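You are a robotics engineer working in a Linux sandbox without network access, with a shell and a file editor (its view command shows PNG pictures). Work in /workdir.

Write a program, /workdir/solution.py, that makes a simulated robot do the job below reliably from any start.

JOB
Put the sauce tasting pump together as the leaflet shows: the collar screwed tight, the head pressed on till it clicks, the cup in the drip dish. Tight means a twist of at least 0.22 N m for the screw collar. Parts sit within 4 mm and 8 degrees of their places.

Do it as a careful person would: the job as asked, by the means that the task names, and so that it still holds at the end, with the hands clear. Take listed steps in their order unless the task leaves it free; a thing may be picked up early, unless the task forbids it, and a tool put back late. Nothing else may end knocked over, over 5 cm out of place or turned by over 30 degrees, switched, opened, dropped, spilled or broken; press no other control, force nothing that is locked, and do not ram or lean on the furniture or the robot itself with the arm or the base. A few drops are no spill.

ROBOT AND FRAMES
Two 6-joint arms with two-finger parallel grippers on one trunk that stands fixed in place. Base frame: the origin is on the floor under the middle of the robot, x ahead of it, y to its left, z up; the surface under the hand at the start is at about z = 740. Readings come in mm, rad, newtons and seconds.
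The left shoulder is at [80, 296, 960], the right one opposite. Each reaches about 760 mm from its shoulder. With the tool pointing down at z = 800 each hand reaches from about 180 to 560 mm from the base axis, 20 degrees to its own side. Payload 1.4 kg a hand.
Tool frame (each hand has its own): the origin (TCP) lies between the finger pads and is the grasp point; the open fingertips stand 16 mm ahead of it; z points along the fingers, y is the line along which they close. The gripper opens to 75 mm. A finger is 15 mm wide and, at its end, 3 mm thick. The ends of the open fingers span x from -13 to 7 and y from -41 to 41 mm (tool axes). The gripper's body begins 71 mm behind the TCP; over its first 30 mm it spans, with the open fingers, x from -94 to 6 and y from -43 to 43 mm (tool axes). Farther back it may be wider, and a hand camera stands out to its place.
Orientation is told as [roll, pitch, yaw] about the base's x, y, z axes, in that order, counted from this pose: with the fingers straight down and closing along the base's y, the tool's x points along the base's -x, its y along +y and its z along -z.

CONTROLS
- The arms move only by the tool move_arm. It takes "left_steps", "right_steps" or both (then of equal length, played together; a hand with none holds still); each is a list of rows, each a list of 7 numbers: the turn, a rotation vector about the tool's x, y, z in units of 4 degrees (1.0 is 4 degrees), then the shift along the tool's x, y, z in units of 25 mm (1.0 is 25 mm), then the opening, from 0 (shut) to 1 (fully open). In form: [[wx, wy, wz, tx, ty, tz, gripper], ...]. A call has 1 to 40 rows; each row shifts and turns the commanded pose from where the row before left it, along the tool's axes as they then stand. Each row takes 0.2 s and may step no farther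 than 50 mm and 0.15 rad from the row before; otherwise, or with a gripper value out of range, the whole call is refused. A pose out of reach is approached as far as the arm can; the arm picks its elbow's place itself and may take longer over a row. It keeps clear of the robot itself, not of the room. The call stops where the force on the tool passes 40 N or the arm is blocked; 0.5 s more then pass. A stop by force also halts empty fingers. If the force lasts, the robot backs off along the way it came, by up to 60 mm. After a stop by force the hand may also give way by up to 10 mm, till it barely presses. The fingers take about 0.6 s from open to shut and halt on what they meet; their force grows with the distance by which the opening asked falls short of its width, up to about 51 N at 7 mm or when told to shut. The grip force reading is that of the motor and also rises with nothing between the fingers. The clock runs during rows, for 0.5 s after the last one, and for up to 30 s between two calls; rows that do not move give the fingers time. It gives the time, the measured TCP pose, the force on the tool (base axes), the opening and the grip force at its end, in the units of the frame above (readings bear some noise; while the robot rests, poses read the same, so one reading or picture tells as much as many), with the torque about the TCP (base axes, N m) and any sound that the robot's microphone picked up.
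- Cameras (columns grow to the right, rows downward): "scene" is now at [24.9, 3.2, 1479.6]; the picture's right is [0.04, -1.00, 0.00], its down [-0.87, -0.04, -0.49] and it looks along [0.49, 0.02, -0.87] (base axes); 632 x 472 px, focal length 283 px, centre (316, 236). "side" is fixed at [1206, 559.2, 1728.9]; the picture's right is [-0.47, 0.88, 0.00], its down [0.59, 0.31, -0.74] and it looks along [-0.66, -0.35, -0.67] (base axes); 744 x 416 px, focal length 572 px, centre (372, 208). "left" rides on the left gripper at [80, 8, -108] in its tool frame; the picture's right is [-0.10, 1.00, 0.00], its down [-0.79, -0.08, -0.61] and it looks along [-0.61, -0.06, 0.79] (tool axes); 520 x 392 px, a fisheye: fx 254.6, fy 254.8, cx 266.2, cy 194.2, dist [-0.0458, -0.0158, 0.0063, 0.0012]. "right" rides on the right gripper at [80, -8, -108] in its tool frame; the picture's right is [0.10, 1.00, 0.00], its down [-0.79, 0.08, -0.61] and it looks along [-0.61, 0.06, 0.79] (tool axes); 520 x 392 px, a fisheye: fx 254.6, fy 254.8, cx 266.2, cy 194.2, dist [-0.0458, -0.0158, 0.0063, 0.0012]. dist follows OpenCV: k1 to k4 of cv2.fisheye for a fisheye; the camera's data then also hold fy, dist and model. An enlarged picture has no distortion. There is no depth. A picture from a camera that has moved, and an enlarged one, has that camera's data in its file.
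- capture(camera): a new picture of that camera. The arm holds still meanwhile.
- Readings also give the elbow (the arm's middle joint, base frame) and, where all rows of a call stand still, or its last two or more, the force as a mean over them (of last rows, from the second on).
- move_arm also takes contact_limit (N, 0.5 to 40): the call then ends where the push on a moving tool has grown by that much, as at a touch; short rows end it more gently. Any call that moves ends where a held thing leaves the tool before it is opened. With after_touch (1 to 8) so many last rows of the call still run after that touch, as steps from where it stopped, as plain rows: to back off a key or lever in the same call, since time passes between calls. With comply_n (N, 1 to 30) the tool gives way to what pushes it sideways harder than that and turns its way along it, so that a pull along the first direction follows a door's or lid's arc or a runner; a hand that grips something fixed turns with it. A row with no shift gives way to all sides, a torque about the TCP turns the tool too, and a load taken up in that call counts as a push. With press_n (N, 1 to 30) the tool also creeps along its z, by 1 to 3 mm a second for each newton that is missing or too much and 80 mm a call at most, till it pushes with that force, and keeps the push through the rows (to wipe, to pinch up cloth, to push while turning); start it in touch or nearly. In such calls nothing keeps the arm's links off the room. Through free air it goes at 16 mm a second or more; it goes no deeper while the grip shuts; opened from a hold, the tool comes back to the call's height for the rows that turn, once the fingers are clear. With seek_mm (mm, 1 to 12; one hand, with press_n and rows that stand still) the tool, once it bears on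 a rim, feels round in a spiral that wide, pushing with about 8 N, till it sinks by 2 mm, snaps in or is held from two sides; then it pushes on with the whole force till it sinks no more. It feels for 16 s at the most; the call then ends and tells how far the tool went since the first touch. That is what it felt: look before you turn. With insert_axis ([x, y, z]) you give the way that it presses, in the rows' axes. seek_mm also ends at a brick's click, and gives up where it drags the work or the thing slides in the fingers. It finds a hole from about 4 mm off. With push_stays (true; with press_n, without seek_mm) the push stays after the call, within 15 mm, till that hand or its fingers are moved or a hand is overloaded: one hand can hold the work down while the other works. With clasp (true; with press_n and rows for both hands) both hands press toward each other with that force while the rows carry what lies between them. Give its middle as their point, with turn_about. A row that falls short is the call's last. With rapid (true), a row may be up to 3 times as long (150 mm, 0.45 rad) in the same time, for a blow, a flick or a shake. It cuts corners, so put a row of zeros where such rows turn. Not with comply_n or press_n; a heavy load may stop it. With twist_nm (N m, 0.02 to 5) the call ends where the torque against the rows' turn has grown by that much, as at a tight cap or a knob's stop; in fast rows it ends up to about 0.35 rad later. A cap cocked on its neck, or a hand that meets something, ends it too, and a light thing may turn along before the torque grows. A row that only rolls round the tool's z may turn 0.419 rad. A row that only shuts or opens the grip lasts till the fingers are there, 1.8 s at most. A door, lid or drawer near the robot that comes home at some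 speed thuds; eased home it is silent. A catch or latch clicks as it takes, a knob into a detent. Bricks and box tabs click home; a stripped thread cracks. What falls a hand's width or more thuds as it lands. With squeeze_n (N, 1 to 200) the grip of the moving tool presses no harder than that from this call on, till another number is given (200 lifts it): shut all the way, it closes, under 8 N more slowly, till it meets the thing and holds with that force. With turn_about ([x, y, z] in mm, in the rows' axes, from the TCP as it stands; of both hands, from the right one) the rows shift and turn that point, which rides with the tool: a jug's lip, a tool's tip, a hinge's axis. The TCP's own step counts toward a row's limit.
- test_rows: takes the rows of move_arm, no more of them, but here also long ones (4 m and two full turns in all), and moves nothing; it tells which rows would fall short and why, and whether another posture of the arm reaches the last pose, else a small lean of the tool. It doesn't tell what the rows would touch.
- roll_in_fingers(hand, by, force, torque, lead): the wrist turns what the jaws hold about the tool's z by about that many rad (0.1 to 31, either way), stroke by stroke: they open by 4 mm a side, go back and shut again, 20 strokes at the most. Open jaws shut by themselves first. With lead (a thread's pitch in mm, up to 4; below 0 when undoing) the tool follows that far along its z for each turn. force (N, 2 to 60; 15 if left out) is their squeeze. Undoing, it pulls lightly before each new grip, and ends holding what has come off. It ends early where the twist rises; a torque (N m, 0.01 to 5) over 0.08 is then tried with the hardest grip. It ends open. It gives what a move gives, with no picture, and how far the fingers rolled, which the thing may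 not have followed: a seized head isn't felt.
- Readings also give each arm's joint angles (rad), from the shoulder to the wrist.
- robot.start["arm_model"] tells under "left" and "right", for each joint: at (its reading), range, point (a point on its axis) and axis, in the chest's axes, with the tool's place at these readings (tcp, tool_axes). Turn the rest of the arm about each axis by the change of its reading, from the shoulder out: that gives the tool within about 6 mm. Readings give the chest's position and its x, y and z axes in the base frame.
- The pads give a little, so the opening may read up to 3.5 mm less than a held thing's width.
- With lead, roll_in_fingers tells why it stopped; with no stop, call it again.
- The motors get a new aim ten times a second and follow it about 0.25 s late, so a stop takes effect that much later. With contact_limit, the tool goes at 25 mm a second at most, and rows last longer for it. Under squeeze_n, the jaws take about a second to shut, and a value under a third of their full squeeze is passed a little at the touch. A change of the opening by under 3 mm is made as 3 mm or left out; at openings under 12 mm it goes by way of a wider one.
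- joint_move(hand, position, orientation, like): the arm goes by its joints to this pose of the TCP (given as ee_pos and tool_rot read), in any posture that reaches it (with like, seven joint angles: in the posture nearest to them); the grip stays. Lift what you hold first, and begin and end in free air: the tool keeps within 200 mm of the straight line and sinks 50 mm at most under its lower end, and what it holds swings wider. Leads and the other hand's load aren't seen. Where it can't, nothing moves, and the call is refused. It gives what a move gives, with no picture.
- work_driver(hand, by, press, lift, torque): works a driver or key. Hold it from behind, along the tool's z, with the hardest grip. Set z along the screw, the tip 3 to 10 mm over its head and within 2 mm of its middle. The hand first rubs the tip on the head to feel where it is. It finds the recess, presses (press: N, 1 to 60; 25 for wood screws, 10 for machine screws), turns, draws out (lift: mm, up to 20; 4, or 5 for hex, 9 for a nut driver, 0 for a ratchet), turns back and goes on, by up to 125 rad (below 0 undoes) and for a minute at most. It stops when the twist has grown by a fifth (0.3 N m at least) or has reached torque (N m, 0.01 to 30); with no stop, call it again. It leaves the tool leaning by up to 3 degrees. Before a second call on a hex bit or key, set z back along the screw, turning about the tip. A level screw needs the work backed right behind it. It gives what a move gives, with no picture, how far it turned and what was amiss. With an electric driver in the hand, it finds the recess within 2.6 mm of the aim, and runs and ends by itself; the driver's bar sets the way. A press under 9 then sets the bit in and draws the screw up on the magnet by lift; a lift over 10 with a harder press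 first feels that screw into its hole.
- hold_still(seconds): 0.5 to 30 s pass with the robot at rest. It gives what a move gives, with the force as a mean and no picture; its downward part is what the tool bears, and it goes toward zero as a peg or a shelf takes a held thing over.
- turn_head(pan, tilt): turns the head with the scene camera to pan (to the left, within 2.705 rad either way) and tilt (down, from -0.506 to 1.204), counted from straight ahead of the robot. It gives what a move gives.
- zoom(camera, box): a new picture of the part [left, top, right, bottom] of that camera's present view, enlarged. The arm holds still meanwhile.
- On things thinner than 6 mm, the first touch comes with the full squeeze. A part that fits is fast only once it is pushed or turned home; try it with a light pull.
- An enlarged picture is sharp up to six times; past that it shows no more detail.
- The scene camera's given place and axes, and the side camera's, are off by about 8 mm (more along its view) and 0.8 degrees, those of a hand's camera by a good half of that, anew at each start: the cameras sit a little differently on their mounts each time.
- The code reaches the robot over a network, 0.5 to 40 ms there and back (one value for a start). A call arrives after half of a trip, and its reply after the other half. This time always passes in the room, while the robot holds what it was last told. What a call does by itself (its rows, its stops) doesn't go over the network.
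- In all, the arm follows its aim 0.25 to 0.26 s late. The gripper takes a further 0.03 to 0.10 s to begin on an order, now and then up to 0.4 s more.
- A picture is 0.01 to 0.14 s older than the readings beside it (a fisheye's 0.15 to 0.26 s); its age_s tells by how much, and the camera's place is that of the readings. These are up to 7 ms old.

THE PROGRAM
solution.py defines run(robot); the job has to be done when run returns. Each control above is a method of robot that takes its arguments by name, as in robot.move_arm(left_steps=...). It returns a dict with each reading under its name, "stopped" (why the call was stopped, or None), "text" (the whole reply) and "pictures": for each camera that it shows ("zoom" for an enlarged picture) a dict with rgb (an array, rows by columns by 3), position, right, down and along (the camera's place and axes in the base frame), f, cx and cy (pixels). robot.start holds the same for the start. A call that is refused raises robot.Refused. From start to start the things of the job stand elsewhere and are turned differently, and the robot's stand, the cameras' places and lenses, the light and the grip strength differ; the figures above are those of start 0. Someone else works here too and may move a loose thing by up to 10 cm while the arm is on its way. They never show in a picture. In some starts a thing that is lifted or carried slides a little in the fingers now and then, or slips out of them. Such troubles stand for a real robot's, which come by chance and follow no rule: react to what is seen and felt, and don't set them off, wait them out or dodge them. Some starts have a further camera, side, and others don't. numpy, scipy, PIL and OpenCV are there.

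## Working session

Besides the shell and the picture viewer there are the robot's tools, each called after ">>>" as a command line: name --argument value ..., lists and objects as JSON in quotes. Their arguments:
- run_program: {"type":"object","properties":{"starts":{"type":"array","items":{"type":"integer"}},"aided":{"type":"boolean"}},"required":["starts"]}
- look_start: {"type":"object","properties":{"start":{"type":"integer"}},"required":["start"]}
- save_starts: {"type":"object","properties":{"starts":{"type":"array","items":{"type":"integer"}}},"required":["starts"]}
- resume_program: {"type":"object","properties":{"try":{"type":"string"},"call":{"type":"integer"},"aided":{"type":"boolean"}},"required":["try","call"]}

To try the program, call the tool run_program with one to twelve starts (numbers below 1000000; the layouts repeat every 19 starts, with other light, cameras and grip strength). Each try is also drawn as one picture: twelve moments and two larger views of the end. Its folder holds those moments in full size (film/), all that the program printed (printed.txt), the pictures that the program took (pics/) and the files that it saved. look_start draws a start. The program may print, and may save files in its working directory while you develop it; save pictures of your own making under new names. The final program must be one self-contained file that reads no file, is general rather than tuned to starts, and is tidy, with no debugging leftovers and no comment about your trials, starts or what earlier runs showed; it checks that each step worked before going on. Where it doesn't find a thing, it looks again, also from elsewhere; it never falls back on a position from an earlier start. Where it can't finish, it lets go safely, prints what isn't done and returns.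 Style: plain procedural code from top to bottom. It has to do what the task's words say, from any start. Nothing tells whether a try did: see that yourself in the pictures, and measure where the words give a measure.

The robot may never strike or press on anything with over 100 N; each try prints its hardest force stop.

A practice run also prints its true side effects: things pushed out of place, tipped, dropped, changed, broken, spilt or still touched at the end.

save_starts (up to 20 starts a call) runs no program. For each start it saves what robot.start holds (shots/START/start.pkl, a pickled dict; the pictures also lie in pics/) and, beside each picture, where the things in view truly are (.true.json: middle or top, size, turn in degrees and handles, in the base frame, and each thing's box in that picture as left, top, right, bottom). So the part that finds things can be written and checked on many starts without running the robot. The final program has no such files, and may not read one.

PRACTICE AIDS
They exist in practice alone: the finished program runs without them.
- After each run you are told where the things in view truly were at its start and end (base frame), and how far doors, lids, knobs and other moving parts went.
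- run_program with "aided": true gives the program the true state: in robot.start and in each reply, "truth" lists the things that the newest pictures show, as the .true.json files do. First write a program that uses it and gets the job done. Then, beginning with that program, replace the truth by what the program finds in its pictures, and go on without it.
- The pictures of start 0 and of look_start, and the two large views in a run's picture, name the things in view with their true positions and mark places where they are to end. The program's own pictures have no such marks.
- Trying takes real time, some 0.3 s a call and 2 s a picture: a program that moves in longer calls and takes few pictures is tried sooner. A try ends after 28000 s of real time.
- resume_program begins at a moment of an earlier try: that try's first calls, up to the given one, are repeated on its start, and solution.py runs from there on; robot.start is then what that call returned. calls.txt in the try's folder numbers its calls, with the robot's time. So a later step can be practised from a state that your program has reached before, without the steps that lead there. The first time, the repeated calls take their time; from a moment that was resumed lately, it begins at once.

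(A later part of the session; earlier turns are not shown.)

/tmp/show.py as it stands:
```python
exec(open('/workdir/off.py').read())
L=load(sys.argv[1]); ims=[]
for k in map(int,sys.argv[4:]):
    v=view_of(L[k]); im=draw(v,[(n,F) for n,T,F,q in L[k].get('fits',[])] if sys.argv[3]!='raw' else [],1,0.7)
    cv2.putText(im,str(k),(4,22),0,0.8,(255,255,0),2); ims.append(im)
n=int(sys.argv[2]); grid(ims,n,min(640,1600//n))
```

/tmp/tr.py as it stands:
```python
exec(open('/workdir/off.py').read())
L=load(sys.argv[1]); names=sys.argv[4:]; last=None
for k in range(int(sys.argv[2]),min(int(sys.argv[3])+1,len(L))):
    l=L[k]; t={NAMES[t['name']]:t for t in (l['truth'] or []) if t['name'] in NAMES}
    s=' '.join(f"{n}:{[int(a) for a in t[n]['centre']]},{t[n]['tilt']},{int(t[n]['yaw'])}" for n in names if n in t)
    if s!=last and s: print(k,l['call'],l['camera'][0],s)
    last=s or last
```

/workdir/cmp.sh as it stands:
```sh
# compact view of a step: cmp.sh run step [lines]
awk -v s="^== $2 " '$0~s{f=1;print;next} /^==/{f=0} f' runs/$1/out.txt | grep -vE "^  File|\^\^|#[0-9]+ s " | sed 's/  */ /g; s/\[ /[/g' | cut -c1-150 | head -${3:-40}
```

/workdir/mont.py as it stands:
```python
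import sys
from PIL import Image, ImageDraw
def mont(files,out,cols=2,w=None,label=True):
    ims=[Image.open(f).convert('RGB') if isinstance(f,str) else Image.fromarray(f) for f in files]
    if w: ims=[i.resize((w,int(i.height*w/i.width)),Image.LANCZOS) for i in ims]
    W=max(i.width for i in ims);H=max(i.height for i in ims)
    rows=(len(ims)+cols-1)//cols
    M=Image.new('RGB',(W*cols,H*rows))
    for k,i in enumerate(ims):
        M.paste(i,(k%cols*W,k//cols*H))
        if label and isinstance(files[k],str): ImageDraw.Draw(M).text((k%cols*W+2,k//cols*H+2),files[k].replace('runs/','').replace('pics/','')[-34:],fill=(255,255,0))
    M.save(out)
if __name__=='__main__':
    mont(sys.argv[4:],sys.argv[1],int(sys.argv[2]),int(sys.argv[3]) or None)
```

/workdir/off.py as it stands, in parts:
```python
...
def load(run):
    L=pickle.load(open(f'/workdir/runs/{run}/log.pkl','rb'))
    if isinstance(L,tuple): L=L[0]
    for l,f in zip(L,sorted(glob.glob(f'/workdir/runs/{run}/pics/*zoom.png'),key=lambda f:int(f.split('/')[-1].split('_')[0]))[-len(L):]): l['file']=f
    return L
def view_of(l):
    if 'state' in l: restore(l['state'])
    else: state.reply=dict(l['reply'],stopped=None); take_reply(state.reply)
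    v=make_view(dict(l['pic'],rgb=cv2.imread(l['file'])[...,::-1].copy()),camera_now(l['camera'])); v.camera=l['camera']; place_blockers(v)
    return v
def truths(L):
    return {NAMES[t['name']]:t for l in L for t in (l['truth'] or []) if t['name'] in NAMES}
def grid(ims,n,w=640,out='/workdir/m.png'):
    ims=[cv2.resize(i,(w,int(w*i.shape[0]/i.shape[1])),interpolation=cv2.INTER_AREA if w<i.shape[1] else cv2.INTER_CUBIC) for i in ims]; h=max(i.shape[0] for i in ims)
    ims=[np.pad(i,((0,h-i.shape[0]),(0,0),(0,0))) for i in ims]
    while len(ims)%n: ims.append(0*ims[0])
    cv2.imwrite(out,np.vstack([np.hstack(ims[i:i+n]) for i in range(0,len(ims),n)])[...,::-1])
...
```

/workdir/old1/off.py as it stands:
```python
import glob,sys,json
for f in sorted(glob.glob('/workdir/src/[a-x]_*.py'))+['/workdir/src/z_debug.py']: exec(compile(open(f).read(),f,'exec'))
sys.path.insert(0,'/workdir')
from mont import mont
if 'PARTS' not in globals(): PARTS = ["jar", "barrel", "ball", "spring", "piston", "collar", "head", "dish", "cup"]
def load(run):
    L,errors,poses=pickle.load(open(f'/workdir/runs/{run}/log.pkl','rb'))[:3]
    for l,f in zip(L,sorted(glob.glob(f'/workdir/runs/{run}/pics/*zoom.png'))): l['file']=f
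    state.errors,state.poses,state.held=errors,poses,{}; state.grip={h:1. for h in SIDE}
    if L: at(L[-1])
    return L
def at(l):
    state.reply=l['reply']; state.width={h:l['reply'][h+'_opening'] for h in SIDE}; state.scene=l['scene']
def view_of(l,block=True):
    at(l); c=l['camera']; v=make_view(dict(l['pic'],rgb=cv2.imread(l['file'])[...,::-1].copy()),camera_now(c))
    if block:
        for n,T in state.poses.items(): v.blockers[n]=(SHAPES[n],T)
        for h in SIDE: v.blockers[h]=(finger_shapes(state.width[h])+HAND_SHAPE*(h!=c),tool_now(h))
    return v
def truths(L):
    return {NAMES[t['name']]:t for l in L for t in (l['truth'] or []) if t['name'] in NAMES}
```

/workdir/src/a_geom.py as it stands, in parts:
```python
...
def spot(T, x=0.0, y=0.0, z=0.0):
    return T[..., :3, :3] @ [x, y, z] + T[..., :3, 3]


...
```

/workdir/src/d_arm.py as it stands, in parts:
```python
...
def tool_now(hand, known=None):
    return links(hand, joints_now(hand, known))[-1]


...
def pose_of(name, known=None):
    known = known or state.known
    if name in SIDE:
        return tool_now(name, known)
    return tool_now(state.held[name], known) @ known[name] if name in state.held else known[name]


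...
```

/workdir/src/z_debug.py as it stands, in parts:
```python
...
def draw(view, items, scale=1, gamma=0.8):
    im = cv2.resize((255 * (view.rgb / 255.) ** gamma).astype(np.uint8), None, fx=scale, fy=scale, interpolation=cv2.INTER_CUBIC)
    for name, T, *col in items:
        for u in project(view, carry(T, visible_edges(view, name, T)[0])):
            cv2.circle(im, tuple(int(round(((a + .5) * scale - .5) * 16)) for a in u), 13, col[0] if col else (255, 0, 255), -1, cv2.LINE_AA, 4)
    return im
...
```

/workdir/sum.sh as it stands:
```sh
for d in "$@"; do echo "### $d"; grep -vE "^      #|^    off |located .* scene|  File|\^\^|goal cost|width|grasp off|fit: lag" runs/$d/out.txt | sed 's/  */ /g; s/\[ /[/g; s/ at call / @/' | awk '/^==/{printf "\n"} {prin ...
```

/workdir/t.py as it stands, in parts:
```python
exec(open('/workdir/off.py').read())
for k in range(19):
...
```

View /workdir/m.png

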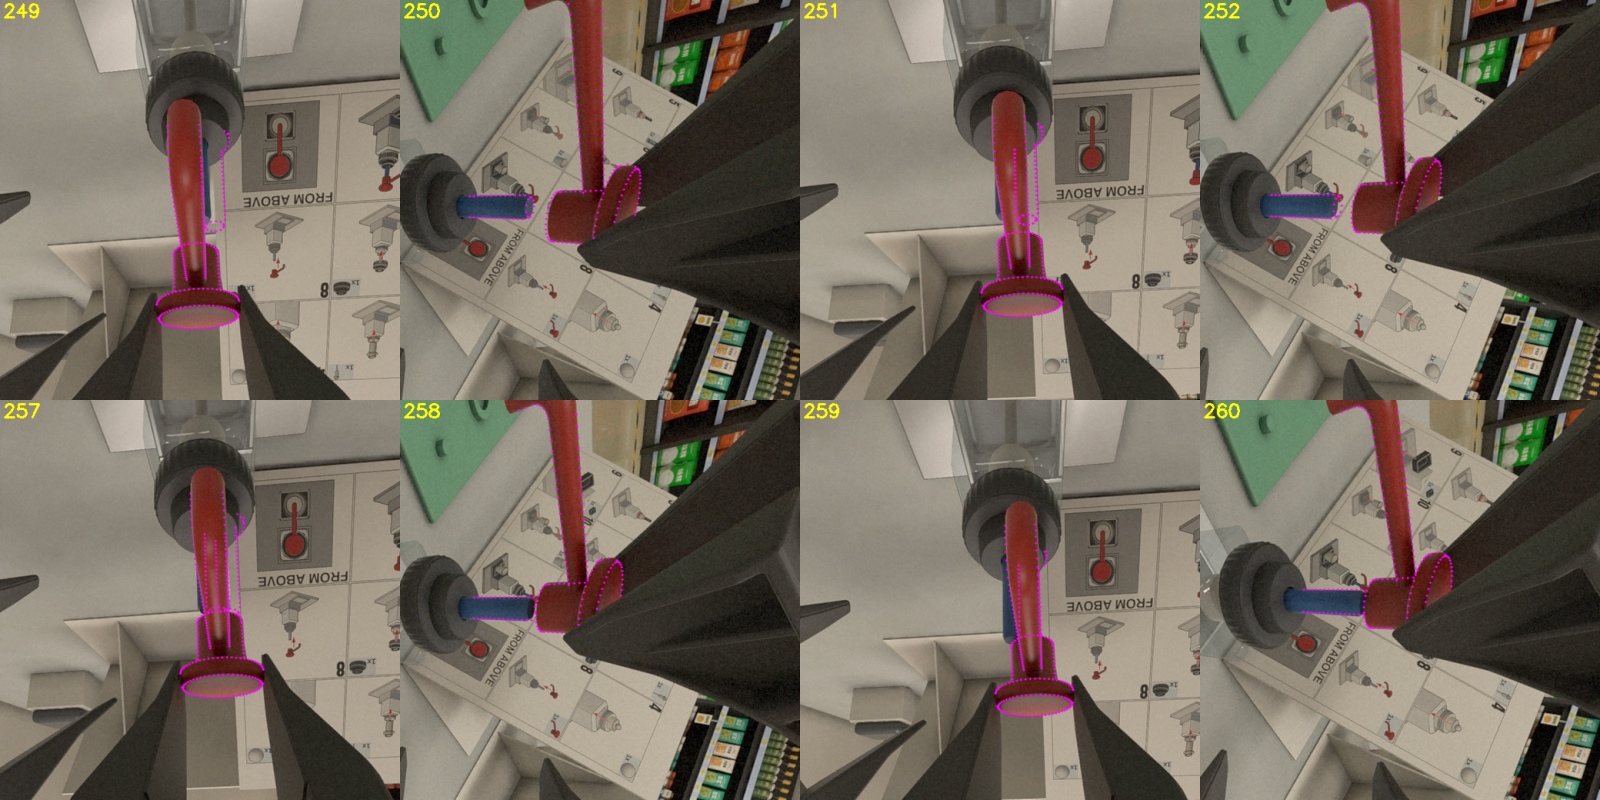

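```bash
cd /workdir; sh sum.sh 031_start40 | cut -c1-1800 | sed 's/[0-9]*:-\?[0-9.]*\/-\?[0-9.]* //g'; sh sum.sh 031_start41 | cut -c1-1500
```

```text
### 031_start40

== 0 the look round @0 t 0 | off truth: {'jar': [4.0, -10.0, 0.0], 'barrel': [1.0, -8.0, 3.0], 'ball': [1.0, -7.0, 0.0], 'spring': [1.0, -4.0, 0.0], 'piston': [1.0, -9.0, 1.0], 'dish': [0.0, -10.0,  |
== 1 the jar in the stand @75 t 104 | plan right True 0.07 56 37.78 | take: missing -1.57 lag [-1.26 1.36 -3.55] | fit: off [0.44 -0.12 0.34 0.24 0.64 3.44] | in seat [-0.78 0.8 -179.68 -0.62 0.35 2.45] | truth {'jar': ([390.0, 50.0, 802.0], 0, 0.0), 'stand': ([358.0, 50.0, 760.0], 0, -90.0)} |
== 2 the barrel in the jar @201 t 215 | plan left False 0.16 26.2 21.16 | take: missing -0.54 lag [-2.3 -0.72 -1.68] | plan right True 0.67 27 4.07 | take: missing -0.24 lag [-0.01 -0.7 -2.2 ] | fit: off [0.13 -0.38 -0.59 0.61 -0.07 0.18] | in seat [0.2 -0.15 14.25 0.32 1.09 -0.11] | truth {'jar': ([390.0, 50.0, 802.0], 0, 0.0), 'barrel': ([390.0, 49.0, 813.0], 0, -142.0)} |
== 3 the ball in the barrel @406 t 409 | plan left True 0.44 12 0.89 | take: missing 0.47 lag [-1.78 1.14 -4.03] | fit: off [-0.23 0.12 -0.01 -0.18 -0.28 -0.3 ] | in seat [0. -0. 0. 0.01 -0.04 0.22] | truth {'barrel': ([389.0, 48.0, 813.0], 0, -143.0), 'ball': ([389.0, 48.0, 815.0], 21, -22.0)} |
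== 4 the spring in the barrel @510 t 515 | plan left True 0.25 18 5.88 | take: missing -1.53 lag [0.24 0.2 -0.71] | fit: off [-0.61 -2.32 0.42 1.7 -0.13 0.73] | in seat [-1.38 -1.7 -39.42 0.5 -2.13 0.54] | truth {'barrel': ([389.0, 48.0, 813.0], 0, -143.0), 'spring': ([389.0, 49.0, 832.0], 0, 7.0)} |
== 5 the barrel in the middle of the jar @599 t 606 | misplaced barrel [0. 0. 0. 1.6 2.29 0. ] | take: missing 0.28 lag [-0.6 1.23 -1.19] | misplaced barrel [0. 0. 0. -1.2 -0.41 0. ] | truth {'jar': ([390.0, 50.0, 802.0], 0, 0.0), 'barrel': ([391.0, 50.0, 813.0], 0, -142.0)} |
== 6 the piston in the barrel @663 t 673 | plan right True 0.04 11 34.41 | take: missing -0.05 lag [-0.44 1.06 -2.08] | fit: off [0.54 -0.23 -0.34 0.92 0.14 1.12] | in seat [0.31 0.03 74.67 -0.77 0.62 0.82] | truth {'barrel': ([392.0, 52.0, 813.0], 0, -142.0), 'piston': ([392.0, 52.0, 883.0], 0, 10.0)} |
== 7 the barrel in the middle under the collar @772 t 776 | misplaced barrel [0. 0. 0. -1.89 -1.58 0. ] | take: missing -0.74 lag [-2. -0.74 -1.02] | misplaced barrel [0. 0. 0. -1.94 1.51 0. ] | take: missing 0.47 lag [-2.7 -0.55 -3.04] | misplaced barrel [0. 0. 0. -0.92 0.27 0. ] | truth {'jar': ([390.0, 50.0, 802.0], 0, 0.0), 'barrel': ([391.0, 50.0, 813.0], 0, -142.0)} |
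== 8 the collar on the jar @884 t 891 | plan right True 0.74 51.4 16.75 | take: missing -0.68 lag [0.33 1.45 -1.88] | fit: off [0.62 0.03 0.06 2.49 -1.3 3.18] | in seat [2.95 -0.42 135.02 -2.38 3. 1.55] | truth {'jar': ([390.0, 50.0, 802.0], 0, 0.0), 'collar': ([387.0, 52.0, 868.0], 4, 40.0)} |
== 9 the collar screwed tight @996 t 1002 | left 12.6 | TROUBLE the collar is not on the jar | left 11.08 | left 10.15 | left 8.98 | left 7.77 | left 5.62 | left 4.11 | thread left 2.73 |
== 10 the head clicked on @1169 t 1224 | plan left True 0.32 38 8.85 | take: missing 0.41 lag [-2.56 -0.8 -1.76] | fit: off [-0.51 -0.37 0.3 0.28 -0.21 10.27] | !! 1303 move_arm None ['heard: snap'] | press [-19.24 6.56 -40.86] [0.9, -2.8, 14.7] 1 | in seat [-0.58 5.73 0.28 3.11 1.54 1.16] | truth {'piston': ([389.0, 50.0, 884.0], 5, 24.0), 'head': ([358.0, 49.0, 918.0], 7, -90.0)} |
== 11 the dish in its frame @1315 t 1356 | plan right True 0.97 2 8.56 | take: missing -0.14 lag [-2.79 1.41 -1.17] | fit: off [-2.97 -0.7 -0.92 -0.58 -2.89 2.43] | in seat [0.98 -0.65 -0.52 -0.21 0.87 0.62] | truth {'dish': ([318.0, 49.0, 758.0], 0, 90.0), 'stand': ([358.0, 50.0, 760.0], 0, -90.0)} |
== 12 the cup in the dish @1409 t 1461 | plan left True 0.78 44 57.48 | take: missing 0.38 lag [-1.71 -0.73 -2.31] | TROUBLE there is no clear way for the left arm | TROUBLE there is no clear way for the left arm | plan left True 0.42 44 24.34 | take: missing -0.21 lag [-2.87 -0.58 -2.3 ] | TROUBLE there is no clear way for the left arm | TROUBLE there is no clear way for the left arm | TROUBLE there is no clear way for the left arm | plan left True 0.71 44 58.01 | take: missing -0.91 lag [-1.87 -1.17 -2.54] | !! 1603 move_arm stopped in row 10 (left hand): the held thing left the tool; the commanded pose is now the measured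 one [] | TROUBLE the left arm was stopped: stopped in row 10 (left hand): the held thing left the tool; the commanded pose is now the measured one | TROUBLE the cup lies badly in the fingers | TROUBLE the cup lies badly in the fingers | plan right True 0.71 44 58.29 | take: missing -0.64 lag [0.62 -0.12 -1.29] | !! 1671 move_arm stopped in row 3 (right hand): the held thing left the tool; the commanded pose is now the measured one [] | TROUBLE the right arm was stopped: stopped in row 3 (right hand): the held thing left the tool; the commanded pose is now the measured one | truth {'dish': ([318.0, 49.0, 758.0], 0, 90.0), 'cup': ([375.0, -182.0, 758.0], 0, -122.0)} | FAILED Traceback (most recent call last): | insist(step, *arguments) | try: real_insist(step,*arguments) | return step(*arguments) | fetch(name) | close_on(name, plan) | set_fingers(hand, plan.hold.stop, plan.hold.squeeze) | play(hand, [state.aim[hand]] * 3, squeeze_n=squeeze) | raise Trouble(f"the {hand} arm was stopped: {state.reply['stopped']}") |<run_path>.Trouble: the right arm was stopped: stopped in row 3 (right hand): the held thing left the tool; the commanded pose is now the me
== 99 end @1676 t 1782 |
### 031_start41

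== 0 the look round @0 t 0 | off truth: {'jar': [6.0, 1.0, 0.0], 'barrel': [-6.0, 6.0, 4.0], 'ball': [-6.0, 6.0, -0.0], 'spring': [-2.0, 5.0, 0.0], 'piston': [-3.0, 7.0, -0.0], 'dish': [10.0, -1.0,  |
== 1 the jar in the stand @74 t 108 | located collar 0.85 right [186.1 -117.61 754. ] [0. 0. 1.] | plan left True 0.07 56 25.87 | take: missing -1.23 lag [-0.45 0.59 -2.57] | fit: off [0.02 -0.53 -0.12 0.08 0.1 2.87] | in seat [-0.36 0.09 90.2 -0.65 0.31 2.12] | truth {'jar': ([389.0, 101.0, 802.0], 0, 0.0), 'stand': ([358.0, 100.0, 760.0], 0, -90.0)} |
== 2 the barrel in the jar @185 t 209 | plan left True 0.61 27 8.28 | take: missing -0.39 lag [-1.07 -0.18 -1.39] | fit: off [0.34 -0.12 0. 1.65 0.2 0.14] | in seat [0.04 -0.17 90.18 -0.88 -2.65 -0.33] | truth {'jar': ([389.0, 101.0, 802.0], 0, 0.0), 'barrel': ([392.0, 100.0, 813.0], 0, 115.0)} |
== 3 the ball in the barrel @331 t 340 | plan left True 0.44 12 0.15 | take: missing 0.06 lag [-0.97 1.97 -0.28] | fit: off [0. 0.13 0.02 -0.04 -0.74 -1.05] | in seat [0. -0.01 0.01 0.27 -0.04 0.17] | truth {'barrel': ([391.0, 101.0, 813.0], 0, 114.0), 'ball': ([391.0, 101.0, 815.0], 77, 142.0)} |
== 4 the spring in the barrel @407 t 421 | plan left True 0.21 18 7.29 | TROUBLE the spring is not where it was | plan left True 0.22 18 4.26 | TROUBLE the spring is not where it was | plan left True 0.22 18 9.65 | TROUBLE the spring is not where it was | plan left True 0.23 18 0.62 | TROUBLE the spring is not where it was | plan left True 0.24 18 1.7 | TROUBLE the spring is not where it was | plan right True 0.35 18 44.61 | TROUBLE the spring is not where it was | plan left True 0.37 18 37.27 | TROUBLE the spring is not where it was | plan left True 0.6 18 24.03 | TROUBLE the spring is not where it was | plan left True 0.52 18 48.29 | TROUBLE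 the spring is not where it was | truth {'barrel': ([391.0, 101.0, 813.0], 0, 114.0), 'spring': ([267.0, 295.0, 757.0], 90, -38.0)} | FAILED Traceback (most recent call last): | insist(step, *arguments) | try: real_insist(step,*arguments) | return step(*arguments) | fetch(name) | close_on(name, plan) | raise Trouble(f"the {name} is not where it was") |<run_path>.Trouble: the spring is not where it was | |
== 99 end @610 t 616 |
```

```bash
cd /workdir; grep -l "press \[" runs/0*/out.txt; for r in $(grep -l "press \[" runs/0[12]*/out.txt); do grep -A14 "press \[" $r | grep -E "press|truth|in seat" | cut -c1-150; done; python /tmp/tr.py 031_start40 190 300 head piston collar cup | awk 'NR<40' | cut -c1-130; grep -h "truth" runs/030_start4/out.txt | cut -c1-200
```

```text
runs/027_start0/out.txt
runs/027_start4/out.txt
runs/031_start40/out.txt
runs/031_start44/out.txt
    press [-22.71  20.18 -63.41] [-6.4, 2.6, 13.2] 1
    in seat [ 0.12  2.6   0.05  1.09 -0.24  0.62]
    truth {'piston': ([490.0, 49.0, 884.0], 2, -132.0), 'head': ([460.0, 49.0, 919.0], 3, -91.0)}
    press [-32.03  -9.11 -63.49] [-2.7, -1.4, 14.9] 1
    in seat [ 0.22  0.62 -0.64  0.3  -0.09  0.42]
    truth {'piston': ([489.0, -100.0, 883.0], 0, -124.0), 'head': ([461.0, -99.0, 920.0], 1, -91.0)}
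190 1166 l head:[401, 166, 756],0,92 piston:[391, 50, 883],0,23 collar:[390, 50, 858],0,-40 cup:[458, -203, 758],0,176
198 1207 l head:[403, 166, 827],0,92 piston:[391, 50, 883],0,23 collar:[390, 50, 858],0,-40 cup:[458, -203, 758],0,176
199 1211 l head:[367, 51, 948],1,-90 piston:[391, 50, 883],0,23 collar:[390, 50, 858],0,-40 cup:[458, -203, 758],0,176
200 1224 l head:[363, 49, 947],1,-90 piston:[391, 50, 883],0,23 collar:[390, 50, 858],0,-40 cup:[458, -203, 758],0,176
202 1238 l head:[363, 51, 941],1,-89 piston:[391, 50, 883],0,23 collar:[390, 50, 858],0,-40 cup:[458, -203, 758],0,176
204 1245 l head:[362, 49, 938],0,-90 piston:[391, 50, 883],0,23 collar:[390, 50, 858],0,-40 cup:[458, -203, 758],0,176
206 1259 l head:[363, 51, 938],0,-90 piston:[391, 50, 883],0,23 collar:[390, 50, 858],0,-40 cup:[458, -203, 758],0,176
208 1272 l head:[362, 50, 938],0,-90 piston:[391, 50, 883],0,23 collar:[390, 50, 858],0,-40 cup:[458, -203, 758],0,176
210 1291 l head:[363, 50, 930],1,-90 piston:[391, 50, 883],1,24 collar:[390, 50, 858],0,-40 cup:[458, -203, 758],0,176
212 1312 l head:[358, 49, 918],7,-90 piston:[389, 50, 884],5,24 collar:[391, 50, 858],0,-38 cup:[458, -203, 758],0,176
224 1377 r head:[358, 49, 918],6,-90 piston:[389, 50, 884],5,24 collar:[391, 50, 858],0,-38 cup:[458, -203, 758],0,176
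226 1396 r head:[357, 50, 918],6,-90 piston:[389, 50, 884],5,25 collar:[391, 50, 858],0,-38 cup:[458, -203, 758],0,176
236 1449 l head:[357, 50, 918],6,-90 piston:[389, 50, 884],5,25 collar:[391, 50, 858],0,-38 cup:[459, -203, 824],0,176
238 1457 l head:[357, 50, 918],6,-90 piston:[389, 50, 884],5,25 collar:[391, 50, 858],0,-38 cup:[461, -200, 823],1,176
239 1463 l head:[357, 50, 918],6,-90 piston:[389, 50, 884],5,25 collar:[391, 50, 858],0,-38 cup:[331, -132, 789],77,-51
240 1479 l head:[357, 50, 918],6,-90 piston:[389, 50, 884],5,25 collar:[391, 50, 858],0,-38 cup:[331, -133, 758],81,-48
247 1525 l head:[357, 50, 918],6,-90 piston:[389, 50, 884],5,25 collar:[391, 50, 858],0,-38 cup:[330, -132, 825],81,-47
248 1528 l head:[357, 50, 918],6,-90 piston:[389, 50, 884],5,25 collar:[391, 50, 858],0,-38 cup:[330, -131, 825],81,-47
249 1533 l head:[357, 50, 918],6,-90 piston:[389, 50, 884],5,25 collar:[391, 50, 858],0,-38 cup:[330, -129, 826],81,-47
250 1539 l head:[357, 50, 918],6,-90 piston:[389, 50, 884],5,25 collar:[391, 50, 858],0,-38 cup:[330, -126, 826],81,-47
251 1545 l head:[357, 50, 918],6,-90 piston:[389, 50, 884],5,25 collar:[391, 50, 858],0,-38 cup:[324, -219, 780],1,174
252 1556 l head:[357, 50, 918],6,-90 piston:[389, 50, 884],5,25 collar:[391, 50, 858],0,-38 cup:[323, -225, 758],0,174
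259 1606 l head:[357, 50, 918],6,-90 piston:[389, 50, 884],5,25 collar:[391, 50, 858],0,-38 cup:[322, -226, 820],2,164
260 1611 l head:[357, 50, 918],6,-90 piston:[389, 50, 884],5,25 collar:[391, 50, 858],0,-38 cup:[321, -224, 823],2,164
261 1616 l head:[357, 50, 918],6,-90 piston:[389, 50, 884],5,25 collar:[391, 50, 858],0,-38 cup:[320, -223, 824],2,164
262 1622 l head:[357, 50, 918],6,-90 piston:[389, 50, 884],5,25 collar:[391, 50, 858],0,-38 cup:[376, -181, 780],9,-125
263 1632 l head:[357, 50, 918],6,-90 piston:[389, 50, 884],5,25 collar:[391, 50, 858],0,-38 cup:[375, -182, 758],0,-123
    truth {'dish': ([418.0, -101.0, 758.0], 0, -90.0), 'cup': ([416.0, -101.0, 772.0], 0, 99.0)}
    truth {'piston': ([489.0, -100.0, 883.0], 0, -124.0), 'head': ([461.0, -99.0, 920.0], 1, -91.0)}
    truth {'dish': ([418.0, -101.0, 758.0], 0, -90.0), 'cup': ([416.0, -101.0, 772.0], 0, 99.0)}
```

```bash
cd /workdir; sh cmp.sh 031_start40 12 70 | grep -v "^ off" | cut -c1-110; sh cmp.sh 031_start41 4 24| cut -c1-110
```

```text
== 12 the cup in the dish at call 1409 t 1461
 plan left True 0.78 44 57.48
 #232 l cup q0.51 sh1.00 s2 d[0.2 0.7 0.1][-4.6 3. -1.8]
 #233 l cup q0.47 sh1.00 s0 d[0.3 -0.1 -0.1][0.1 -0.1 -0.8]
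 #234 l cup q0.69 sh1.00 s3 d[-0.8 -0.1 -0.9][0.9 0.7 0.6]
 take: missing 0.38 lag [-1.71 -0.73 -2.31]
 #235 l cup q0.56 sh1.00 s0 d[0. 0.1 -1.2][-0.2 -0.1 0.1]
 width 38.6 force 7.9
 grasp off [0.83 0.25 0.68 0.53 -0.62 -0.04]
 #236 l cup q0.60 sh0.94 s1 d[0. -0.4 -0.3][2. -3.8 0.1]
 goal cost 0.23
 TROUBLE there is no clear way for the left arm
 #237 l cup q0.62 sh0.94 s0 d[0.7 0.4 -0.6][0.4 -0.8 -0.3]
 goal cost 0.42
 TROUBLE there is no clear way for the left arm
 #238 l cup q0.62 sh0.95 s0 d[-0.2 0.1 1. ][0.2 -0.2 0. ]
 goal cost 0.01
 #239 l cup q0.46 sh0.95 s0 d[0. 0.3 0.2][-0.2 -0. 0.3]
 #240 l cup q0.51 sh1.00 s1 d[-1.7 1.4 0.5][0.1 0.4 1.4]
 plan left True 0.42 44 24.34
 #243 l cup q0.63 sh1.00 s1 d[-0.5 0.4 -0.2][-1.6 -0.4 0.3]
 #244 l cup q0.49 sh1.00 s0 d[-0. 0. 0.][0.9 0.4 0.5]
 #245 l cup q0.48 sh1.00 s1 d[0. -0.1 0.1][0.2 1.2 0.3]
 take: missing -0.21 lag [-2.87 -0.58 -2.3 ]
 #246 l cup q0.48 sh1.00 s1 d[-0.2 -0.2 -0. ][-0.9 -1. 0.5]
 width 38.9 force 4.5
 grasp off [0.21 -0.1 -0.15 1.15 -0.62 -2.29]
 #247 l cup q0.45 sh0.99 s0 d[0.9 -0.3 0.9][-0.3 -0.8 0.3]
 goal cost 1.25
 TROUBLE there is no clear way for the left arm
 #248 l cup q0.45 sh0.99 s0 d[0.1 0.2 0. ][-0. -0. -0.1]
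 goal cost 1.2
 TROUBLE there is no clear way for the left arm
 #249 l cup q0.44 sh0.99 s0 d[-0.2 0.3 0.1][0. -0.1 -0.1]
 goal cost 0.95
 TROUBLE there is no clear way for the left arm
 #250 l cup q0.44 sh0.99 s0 d[0.5 -0.1 -0. ][0. 0.1 0.1]
 goal cost 0.18
 #251 l cup q0.64 sh0.97 s0 d[-0.1 0.4 -0. ][0.1 -0.2 -0. ]
 #252 l cup q0.48 sh1.00 s0 d[0.2 0.4 0. ][-0.3 2.8 -0.2]
 plan left True 0.71 44 58.01
 #255 l cup q0.61 sh1.00 s2 d[-0.6 1. 0.9][-1.4 1.8 1.6]
 #256 l cup q0.56 sh1.00 s1 d[-0.2 0.4 -0.2][1.4 0.6 -0.3]
 #257 l cup q0.71 sh1.00 s0 d[0.1 0. -0.1][-0.8 -0.3 0.1]
 take: missing -0.91 lag [-1.87 -1.17 -2.54]
 #258 l cup q0.45 sh1.00 s0 d[0.1 -0.1 0.1][-0.6 -0.2 -0. ]
 width 39.2 force 4.0
 grasp off [-0.38 0.04 -0.38 -2.12 -1.49 -1.62]
 !! 1603 move_arm stopped in row 10 (left hand): the held thing left the tool; the commanded pose is now the m
 TROUBLE the left arm was stopped: stopped in row 10 (left hand): the held thing left the tool; the commanded 
 #259 l cup q0.40 sh0.96 s1 d[-2.8 4.7 0.4][-0.5 -0. 0.4]
 goal cost 3.34
 TROUBLE the cup lies badly in the fingers
 #260 l cup q0.43 sh0.96 s0 d[-0.3 -0.2 -0.1][0.4 0.4 -0.1]
 goal cost 3.41
 TROUBLE the cup lies badly in the fingers
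 #261 l cup q0.46 sh0.96 s0 d[-0.2 -0.2 -0.3][0.3 0.3 -0. ]
 goal cost 0.03
 #262 l cup q0.51 sh0.96 s6 d[2.5 -3.3 -1.8][1.8 0. -0.2]
 #263 l cup q0.43 sh1.00 s1 d[-0. 0.7 -0. ][0.6 0.8 -2.8]
 plan right True 0.71 44 58.29
 #266 r cup q0.64 sh1.00 s4 d[0.3 0. 0.5][1.7 -0.3 -4.3]
 #267 r cup q0.67 sh1.00 s1 d[0.2 0.2 -0.1][-1. 0.3 -1.6]
 #268 r cup q0.74 sh1.00 s0 d[-0. 0.1 0.2][-0.3 0.5 -0.5]
 take: missing -0.64 lag [0.62 -0.12 -1.29]
 #269 r cup q0.54 sh1.00 s1 d[-0.3 0.2 0.4][-0.7 0.5 -0.8]
 !! 1671 move_arm stopped in row 3 (right hand): the held thing left the tool; the commanded pose is now the m
 TROUBLE the right arm was stopped: stopped in row 3 (right hand): the held thing left the tool; the commanded
 truth {'dish': ([318.0, 49.0, 758.0], 0, 90.0), 'cup': ([375.0, -182.0, 758.0], 0, -122.0)}
 FAILED Traceback (most recent call last):
== 4 the spring in the barrel at call 407 t 421
 plan left True 0.21 18 7.29
 #97 l spring q0.60 sh1.00 s1 d[0.3 0.1 1.1][-2.1 -1.6 0.3]
 #98 l spring q0.00 sh1.00 s0 d[-0. 0. 0.][-0.4 -0.2 -0.1]
 TROUBLE the spring is not where it was
 located spring 0.53 scene [257.28 290. 766. ] [0. 0. 1.]
 plan left True 0.22 18 4.26
 #110 l spring q0.12 sh0.84 s1 d[0.4 -0.3 0.4][1.8 3.6 -3.3]
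 TROUBLE the spring is not where it was
 located spring 0.52 scene [257.27 290.02 766. ] [0. 0. 1.]
 plan left True 0.22 18 9.65
 #122 l spring q0.36 sh0.98 s3 d[-0.4 -0.3 -0.9][4.3 5.8 -1.7]
 #123 l spring q0.32 sh0.85 s0 d[-0.3 -0.2 -0.9][1.1 -0.3 -0.7]
 TROUBLE the spring is not where it was
 located spring 0.53 scene [257.46 290.25 766. ] [0. 0. 1.]
 plan left True 0.23 18 0.62
 #135 l spring q0.12 sh1.00 s0 d[-0.2 -0.1 0.5][-1.5 0.1 0.1]
 TROUBLE the spring is not where it was
 located spring 0.54 scene [257.46 290.27 766. ] [0. 0. 1.]
 plan left True 0.24 18 1.7
 #147 l spring q0.28 sh0.79 s2 d[-0. -0.1 0.8][2.1 5.1 -5.6]
 TROUBLE the spring is not where it was
 located spring 0.54 scene [257.46 290.29 766. ] [0. 0. 1.]
 plan right True 0.35 18 44.61
```

```bash
cd /workdir; python /tmp/show.py 031_start41 4 fit 97 98 110 122 123 135 147 146;  python /tmp/tr.py 031_start41 90 300 spring | cut -c1-130
```

```text
90 389 l spring:[314, 353, 766],0,-106
98 422 l spring:[267, 295, 757],90,-38
```

View /workdir/m.png

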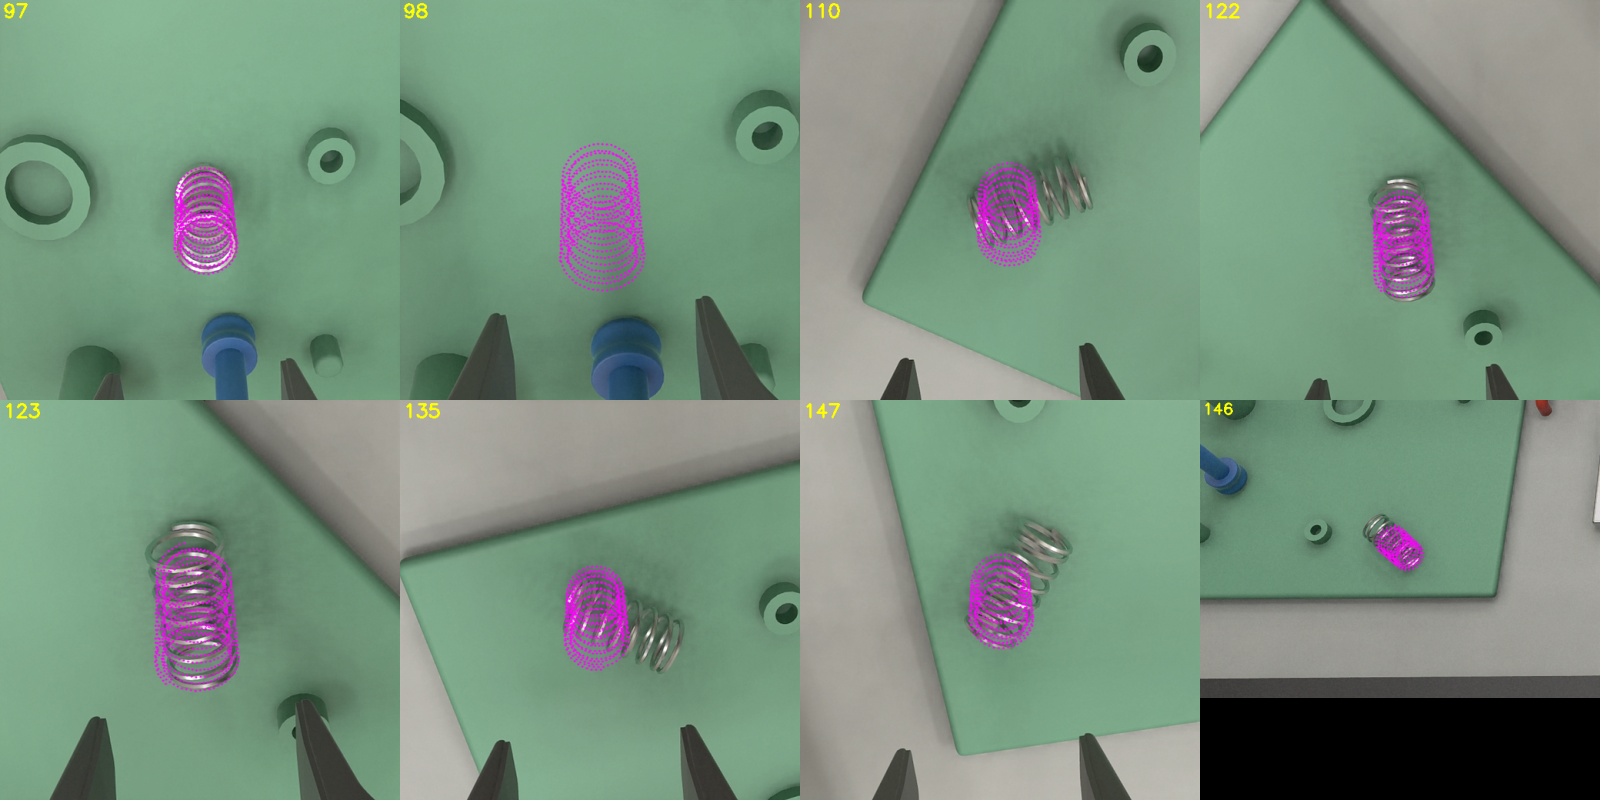

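```bash
cd /workdir; sh cmp.sh 031_start44 5 34 | cut -c1-100;  python /tmp/tr.py 031_start44 128 165 barrel jar | cut -c1-130
```

```text
== 5 the barrel in the middle of the jar at call 623 t 618
 #139 l jar q0.54 sh0.63 s1 d[-0. -0.4 -0.2][0.3 -0.8 1.5]
 #139 l barrel q0.86 sh0.67 s1 d[0.3 0.1 -0.1][1. -0.6 0.8]
 #140 r jar q0.52 sh0.66 s1 d[0.1 0.2 0.1][-1.3 1.2 -0.7]
 #140 r barrel q0.88 sh0.66 s1 d[-0.3 -0.1 0.1][0.6 -1.1 -0.5]
 misplaced barrel [0. 0. 0. -4.33 -0.84 0. ]
 #141 r barrel q0.80 sh0.75 s0 d[0.1 -0.2 0. ][0.2 0.3 1.2]
 #142 r barrel q0.69 sh0.73 s0 d[0. -0. 0.][-0. 0.1 1. ]
 #143 r barrel q0.68 sh0.70 s0 d[-0.1 -0.1 -0.4][0.1 0.1 0.9]
 take: missing -2.08 lag [-0.61 -0.61 -0.28]
 #144 r barrel q0.61 sh0.69 s0 d[-0.1 0. -0. ][0.5 -0.5 0.6]
 width 25.8 force 25.9
 grasp off [0.16 -0.12 0.09 -0.37 -1.06 -2.44]
 #145 r jar q0.31 sh0.64 s1 d[0.2 -0.1 0.1][-0.9 0.9 -0.5]
 #145 r jar q0.34 sh0.65 s1 d[0.3 -0.3 -0.5][-0.6 1.2 -0.7]
 #145 r barrel q0.41 sh0.58 s0 d[-0.4 -0.1 0.1][-0.1 -0.8 0.3]
 #145 r barrel q0.43 sh0.63 s1 d[1. -2.6 0.6][-0.4 -3.2 3.4]
 #146 r jar q0.35 sh0.66 s2 d[0. 0. -0.][-0.6 2.2 0.4]
 #146 r jar q0.36 sh0.63 s1 d[0. 0. -0.2][-0.5 2.3 0.3]
 #146 r barrel q0.48 sh0.59 s3 d[-1.4 2.5 -5.1][-0. 1.5 -2.2]
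 #147 l jar q0.50 sh0.63 s0 d[-0.1 -0.1 -0.2][-0.4 -1.3 0.3]
 #147 l barrel q0.76 sh0.66 s0 d[0.9 0.5 -0. ][-0.2 1.2 -1.1]
 #148 r jar q0.50 sh0.66 s1 d[0.1 -0.1 -0.2][1.1 -1. 0.1]
 #148 r barrel q0.87 sh0.66 s2 d[-0.3 -0.2 -0. ][1.4 -2. -1.3]
 misplaced barrel [0. 0. 0. -2.99 -1.81 0. ]
 #149 r barrel q0.78 sh0.75 s0 d[0.1 -0.1 0. ][0.2 0.9 0.8]
 #150 r barrel q0.71 sh0.73 s0 d[-0.1 -0.2 0. ][0.4 -0.2 0.8]
 #151 r barrel q0.64 sh0.70 s0 d[-0.2 0. 0. ][-0.2 -0.2 0.4]
 take: missing -0.61 lag [-0.32 -0.25 -0.61]
 #152 r barrel q0.64 sh0.69 s0 d[-0.1 -0. 0. ][-0.1 0.4 0.7]
 width 25.8 force 30.2
 grasp off [0.04 -0.03 0.34 -0.77 -0.07 -2.25]
 #153 r jar q0.31 sh0.64 s0 d[-0. -0. -0.1][0.6 0.9 0.5]
 #153 r jar q0.32 sh0.63 s0 d[-0.1 0. -0.1][0.6 1. 0.3]
128 557 l barrel:[445, -49, 813],0,110 jar:[441, -50, 802],0,0
145 680 r barrel:[441, -50, 813],0,110 jar:[441, -50, 802],0,0
146 684 r barrel:[444, -48, 813],0,110 jar:[441, -50, 802],0,0
147 691 l barrel:[444, -48, 813],0,109 jar:[441, -50, 802],0,0
153 743 r barrel:[441, -50, 813],0,109 jar:[441, -50, 802],0,0
154 755 r barrel:[442, -47, 813],0,109 jar:[441, -49, 802],0,0
161 817 r barrel:[441, -49, 813],0,110 jar:[441, -50, 802],0,0
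162 822 r barrel:[443, -47, 813],0,109 jar:[441, -49, 802],0,0
163 828 l barrel:[443, -48, 813],0,109 jar:[441, -49, 802],0,0
```

```bash
cd /workdir; sh sum.sh 031_start39 | tail -2| cut -c1-900; sh cmp.sh 031_start39 3 22 | cut -c1-100; python /tmp/tr.py 031_start39 60 165 ball | cut -c1-130; sh sum.sh 031_start45 | tail -2| cut -c1-1200
```

```text
== 3 the ball in the barrel @288 t 295 | plan right True 0.43 12 0.73 | take: missing 0.46 lag [1.86 0.16 -5.7 ] | TROUBLE the fingers missed the ball | gone ball | TROUBLE no hand can get at the ball | TROUBLE no hand can get at the ball | TROUBLE no hand can get at the ball | TROUBLE no hand can get at the ball | TROUBLE no hand can get at the ball | TROUBLE no hand can get at the ball | TROUBLE no hand can get at the ball | TROUBLE no hand can get at the ball | truth {'barrel': ([440.0, -99.0, 813.0], 0, 73.0), 'ball': ([226.0, 77.0, 746.0], 116, -76.0)} | FAILED Traceback (most recent call last): | insist(step, *arguments) | try: real_insist(step,*arguments) | return step(*arguments) | fetch(name) | plan, direct = plan_carry(name) | raise Trouble(f"no hand can get at the {name}") |<run_path>.Trouble: no hand can get at the ball | |
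== 99 end @433 t 380 |
== 3 the ball in the barrel at call 288 t 295
 plan right True 0.43 12 0.73
 #73 r ball q0.66 sh1.00 s2 d[0.2 -0.1 -0.1][3.8 3.5 3. ]
 #74 r ball q0.63 sh1.00 s0 d[0.1 -0. -0. ][1.1 0.3 1. ]
 #75 r ball q0.63 sh1.00 s0 d[0. -0. -0.5][-0. 0.7 -0.9]
 take: missing 0.46 lag [1.86 0.16 -5.7 ]
 #76 r ball q0.78 sh1.00 s0 d[-0. 0. 0.3][-0.8 -0.5 1.1]
 width 0.0 force 2.8
 TROUBLE the fingers missed the ball
 gone ball
 located ball 0.74 scene [227.38 71.74 746. ] [0. 0. 1.]
 TROUBLE no hand can get at the ball
 located ball 0.73 scene [227.4 71.71 746. ] [0. 0. 1.]
 TROUBLE no hand can get at the ball
 located ball 0.75 scene [227.41 71.7 746. ] [0. 0. 1.]
 TROUBLE no hand can get at the ball
 located ball 0.77 scene [227.43 71.68 746. ] [0. 0. 1.]
 TROUBLE no hand can get at the ball
 located ball 0.74 scene [227.45 71.66 746. ] [0. 0. 1.]
 TROUBLE no hand can get at the ball
 located ball 0.75 scene [227.46 71.64 746. ] [0. 0. 1.]
 TROUBLE no hand can get at the ball
60 199 l ball:[229, 81, 754],0,-109
76 322 r ball:[221, 80, 746],89,-95
77 329 s ball:[226, 77, 746],116,-76
== 3 the ball in the barrel @407 t 416 | plan left True 0.8 12 9.41 | TROUBLE the ball is not where it was | gone spring | plan left True 0.78 12 3.78 | !! 445 move_arm None ["left hand out of reach, approached as far as the arm can: row 4 (row 4: the arm would meet the robot's body; short by 6.0 mm and 0.0 rad)"] | TROUBLE the left hand met something | plan right True 0.95 12 11.78 | take: missing 4.64 lag [-2.28 0.5 -7.26] | TROUBLE the fingers do not get down to the ball | plan left True 0.79 12 32.79 | TROUBLE the left hand met something | plan left True 0.99 12 2.75 | TROUBLE the left hand met something | plan right True 0.95 12 14.36 | TROUBLE the ball is not where it was | plan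 right True 1.13 12 15.86 | TROUBLE the ball is not where it was | plan left True 1.31 12 9.32 | TROUBLE the left hand met something | plan left True 1.29 12 1.53 | TROUBLE the left hand met something | truth {'barrel': ([441.0, 50.0, 813.0], 0, 127.0), 'ball': ([240.0, 76.0, 746.0], 0, -46.0)} | FAILED Traceback (most recent call last): | insist(step, *arguments) | try: real_insist(step,*arguments) | return step(*arguments) | fetch(name) | close_on(name, plan) | reach(hand, shift(z=height) @ pose_of(n
== 99 end @592 t 644 |
```

```bash
cd /workdir; cat > /tmp/b.py <<'EOF'
exec(open('/workdir/off.py').read())
ims=[]
for run,ks in (('031_start39',(73,74,75,76)),('031_start44',(144,145,146,147))):
    L=load(run)
    for k in ks:
        v=view_of(L[k]); im=draw(v,[(n,F) for n,T,F,q in L[k].get('fits',[])],1,0.7); cv2.putText(im,str(k),(4,22),0,0.8,(255,255,0),2); ims.append(im)
        if run=='031_start39': print(k,spot(pose_of('ball')),spot(tool_now('right')),tool_now('right')[:3,1],spot(pose_of('board')),np.degrees(np.arctan2(*pose_of('board')[1::-1,0])))
grid(ims,4,400)
print(truths(load('031_start39'))['board'])
EOF
python /tmp/b.py
```

```text
73 [230.29  76.31 754.65] [229.64  76.83 836.8 ] [-0.96  0.27  0.  ] [313.26 131.02 739.98] 2.6624093082466027
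74 [232.96  79.64 756.3 ] [232.79  79.73 802.26] [-0.96  0.27  0.  ] [313.45 131.3  739.98] 2.5801403470561115
75 [233.87  79.82 756.81] [232.9   79.58 782.22] [-0.96  0.28 -0.  ] [313.47 131.3  739.98] 2.5777071737406176
76 [233.87  80.27 756.26] [234.44  79.68 768.21] [-0.96  0.28  0.  ] [313.46 131.31 739.98] 2.5765041481388717
{'name': 'drying board', 'centre': [311.0, 136.0, 767.0], 'size': [230.0, 170.0, 54.0], 'yaw': -87.0, 'tilt': 0, 'foot_top_z': [740.0, 794.0]}
```

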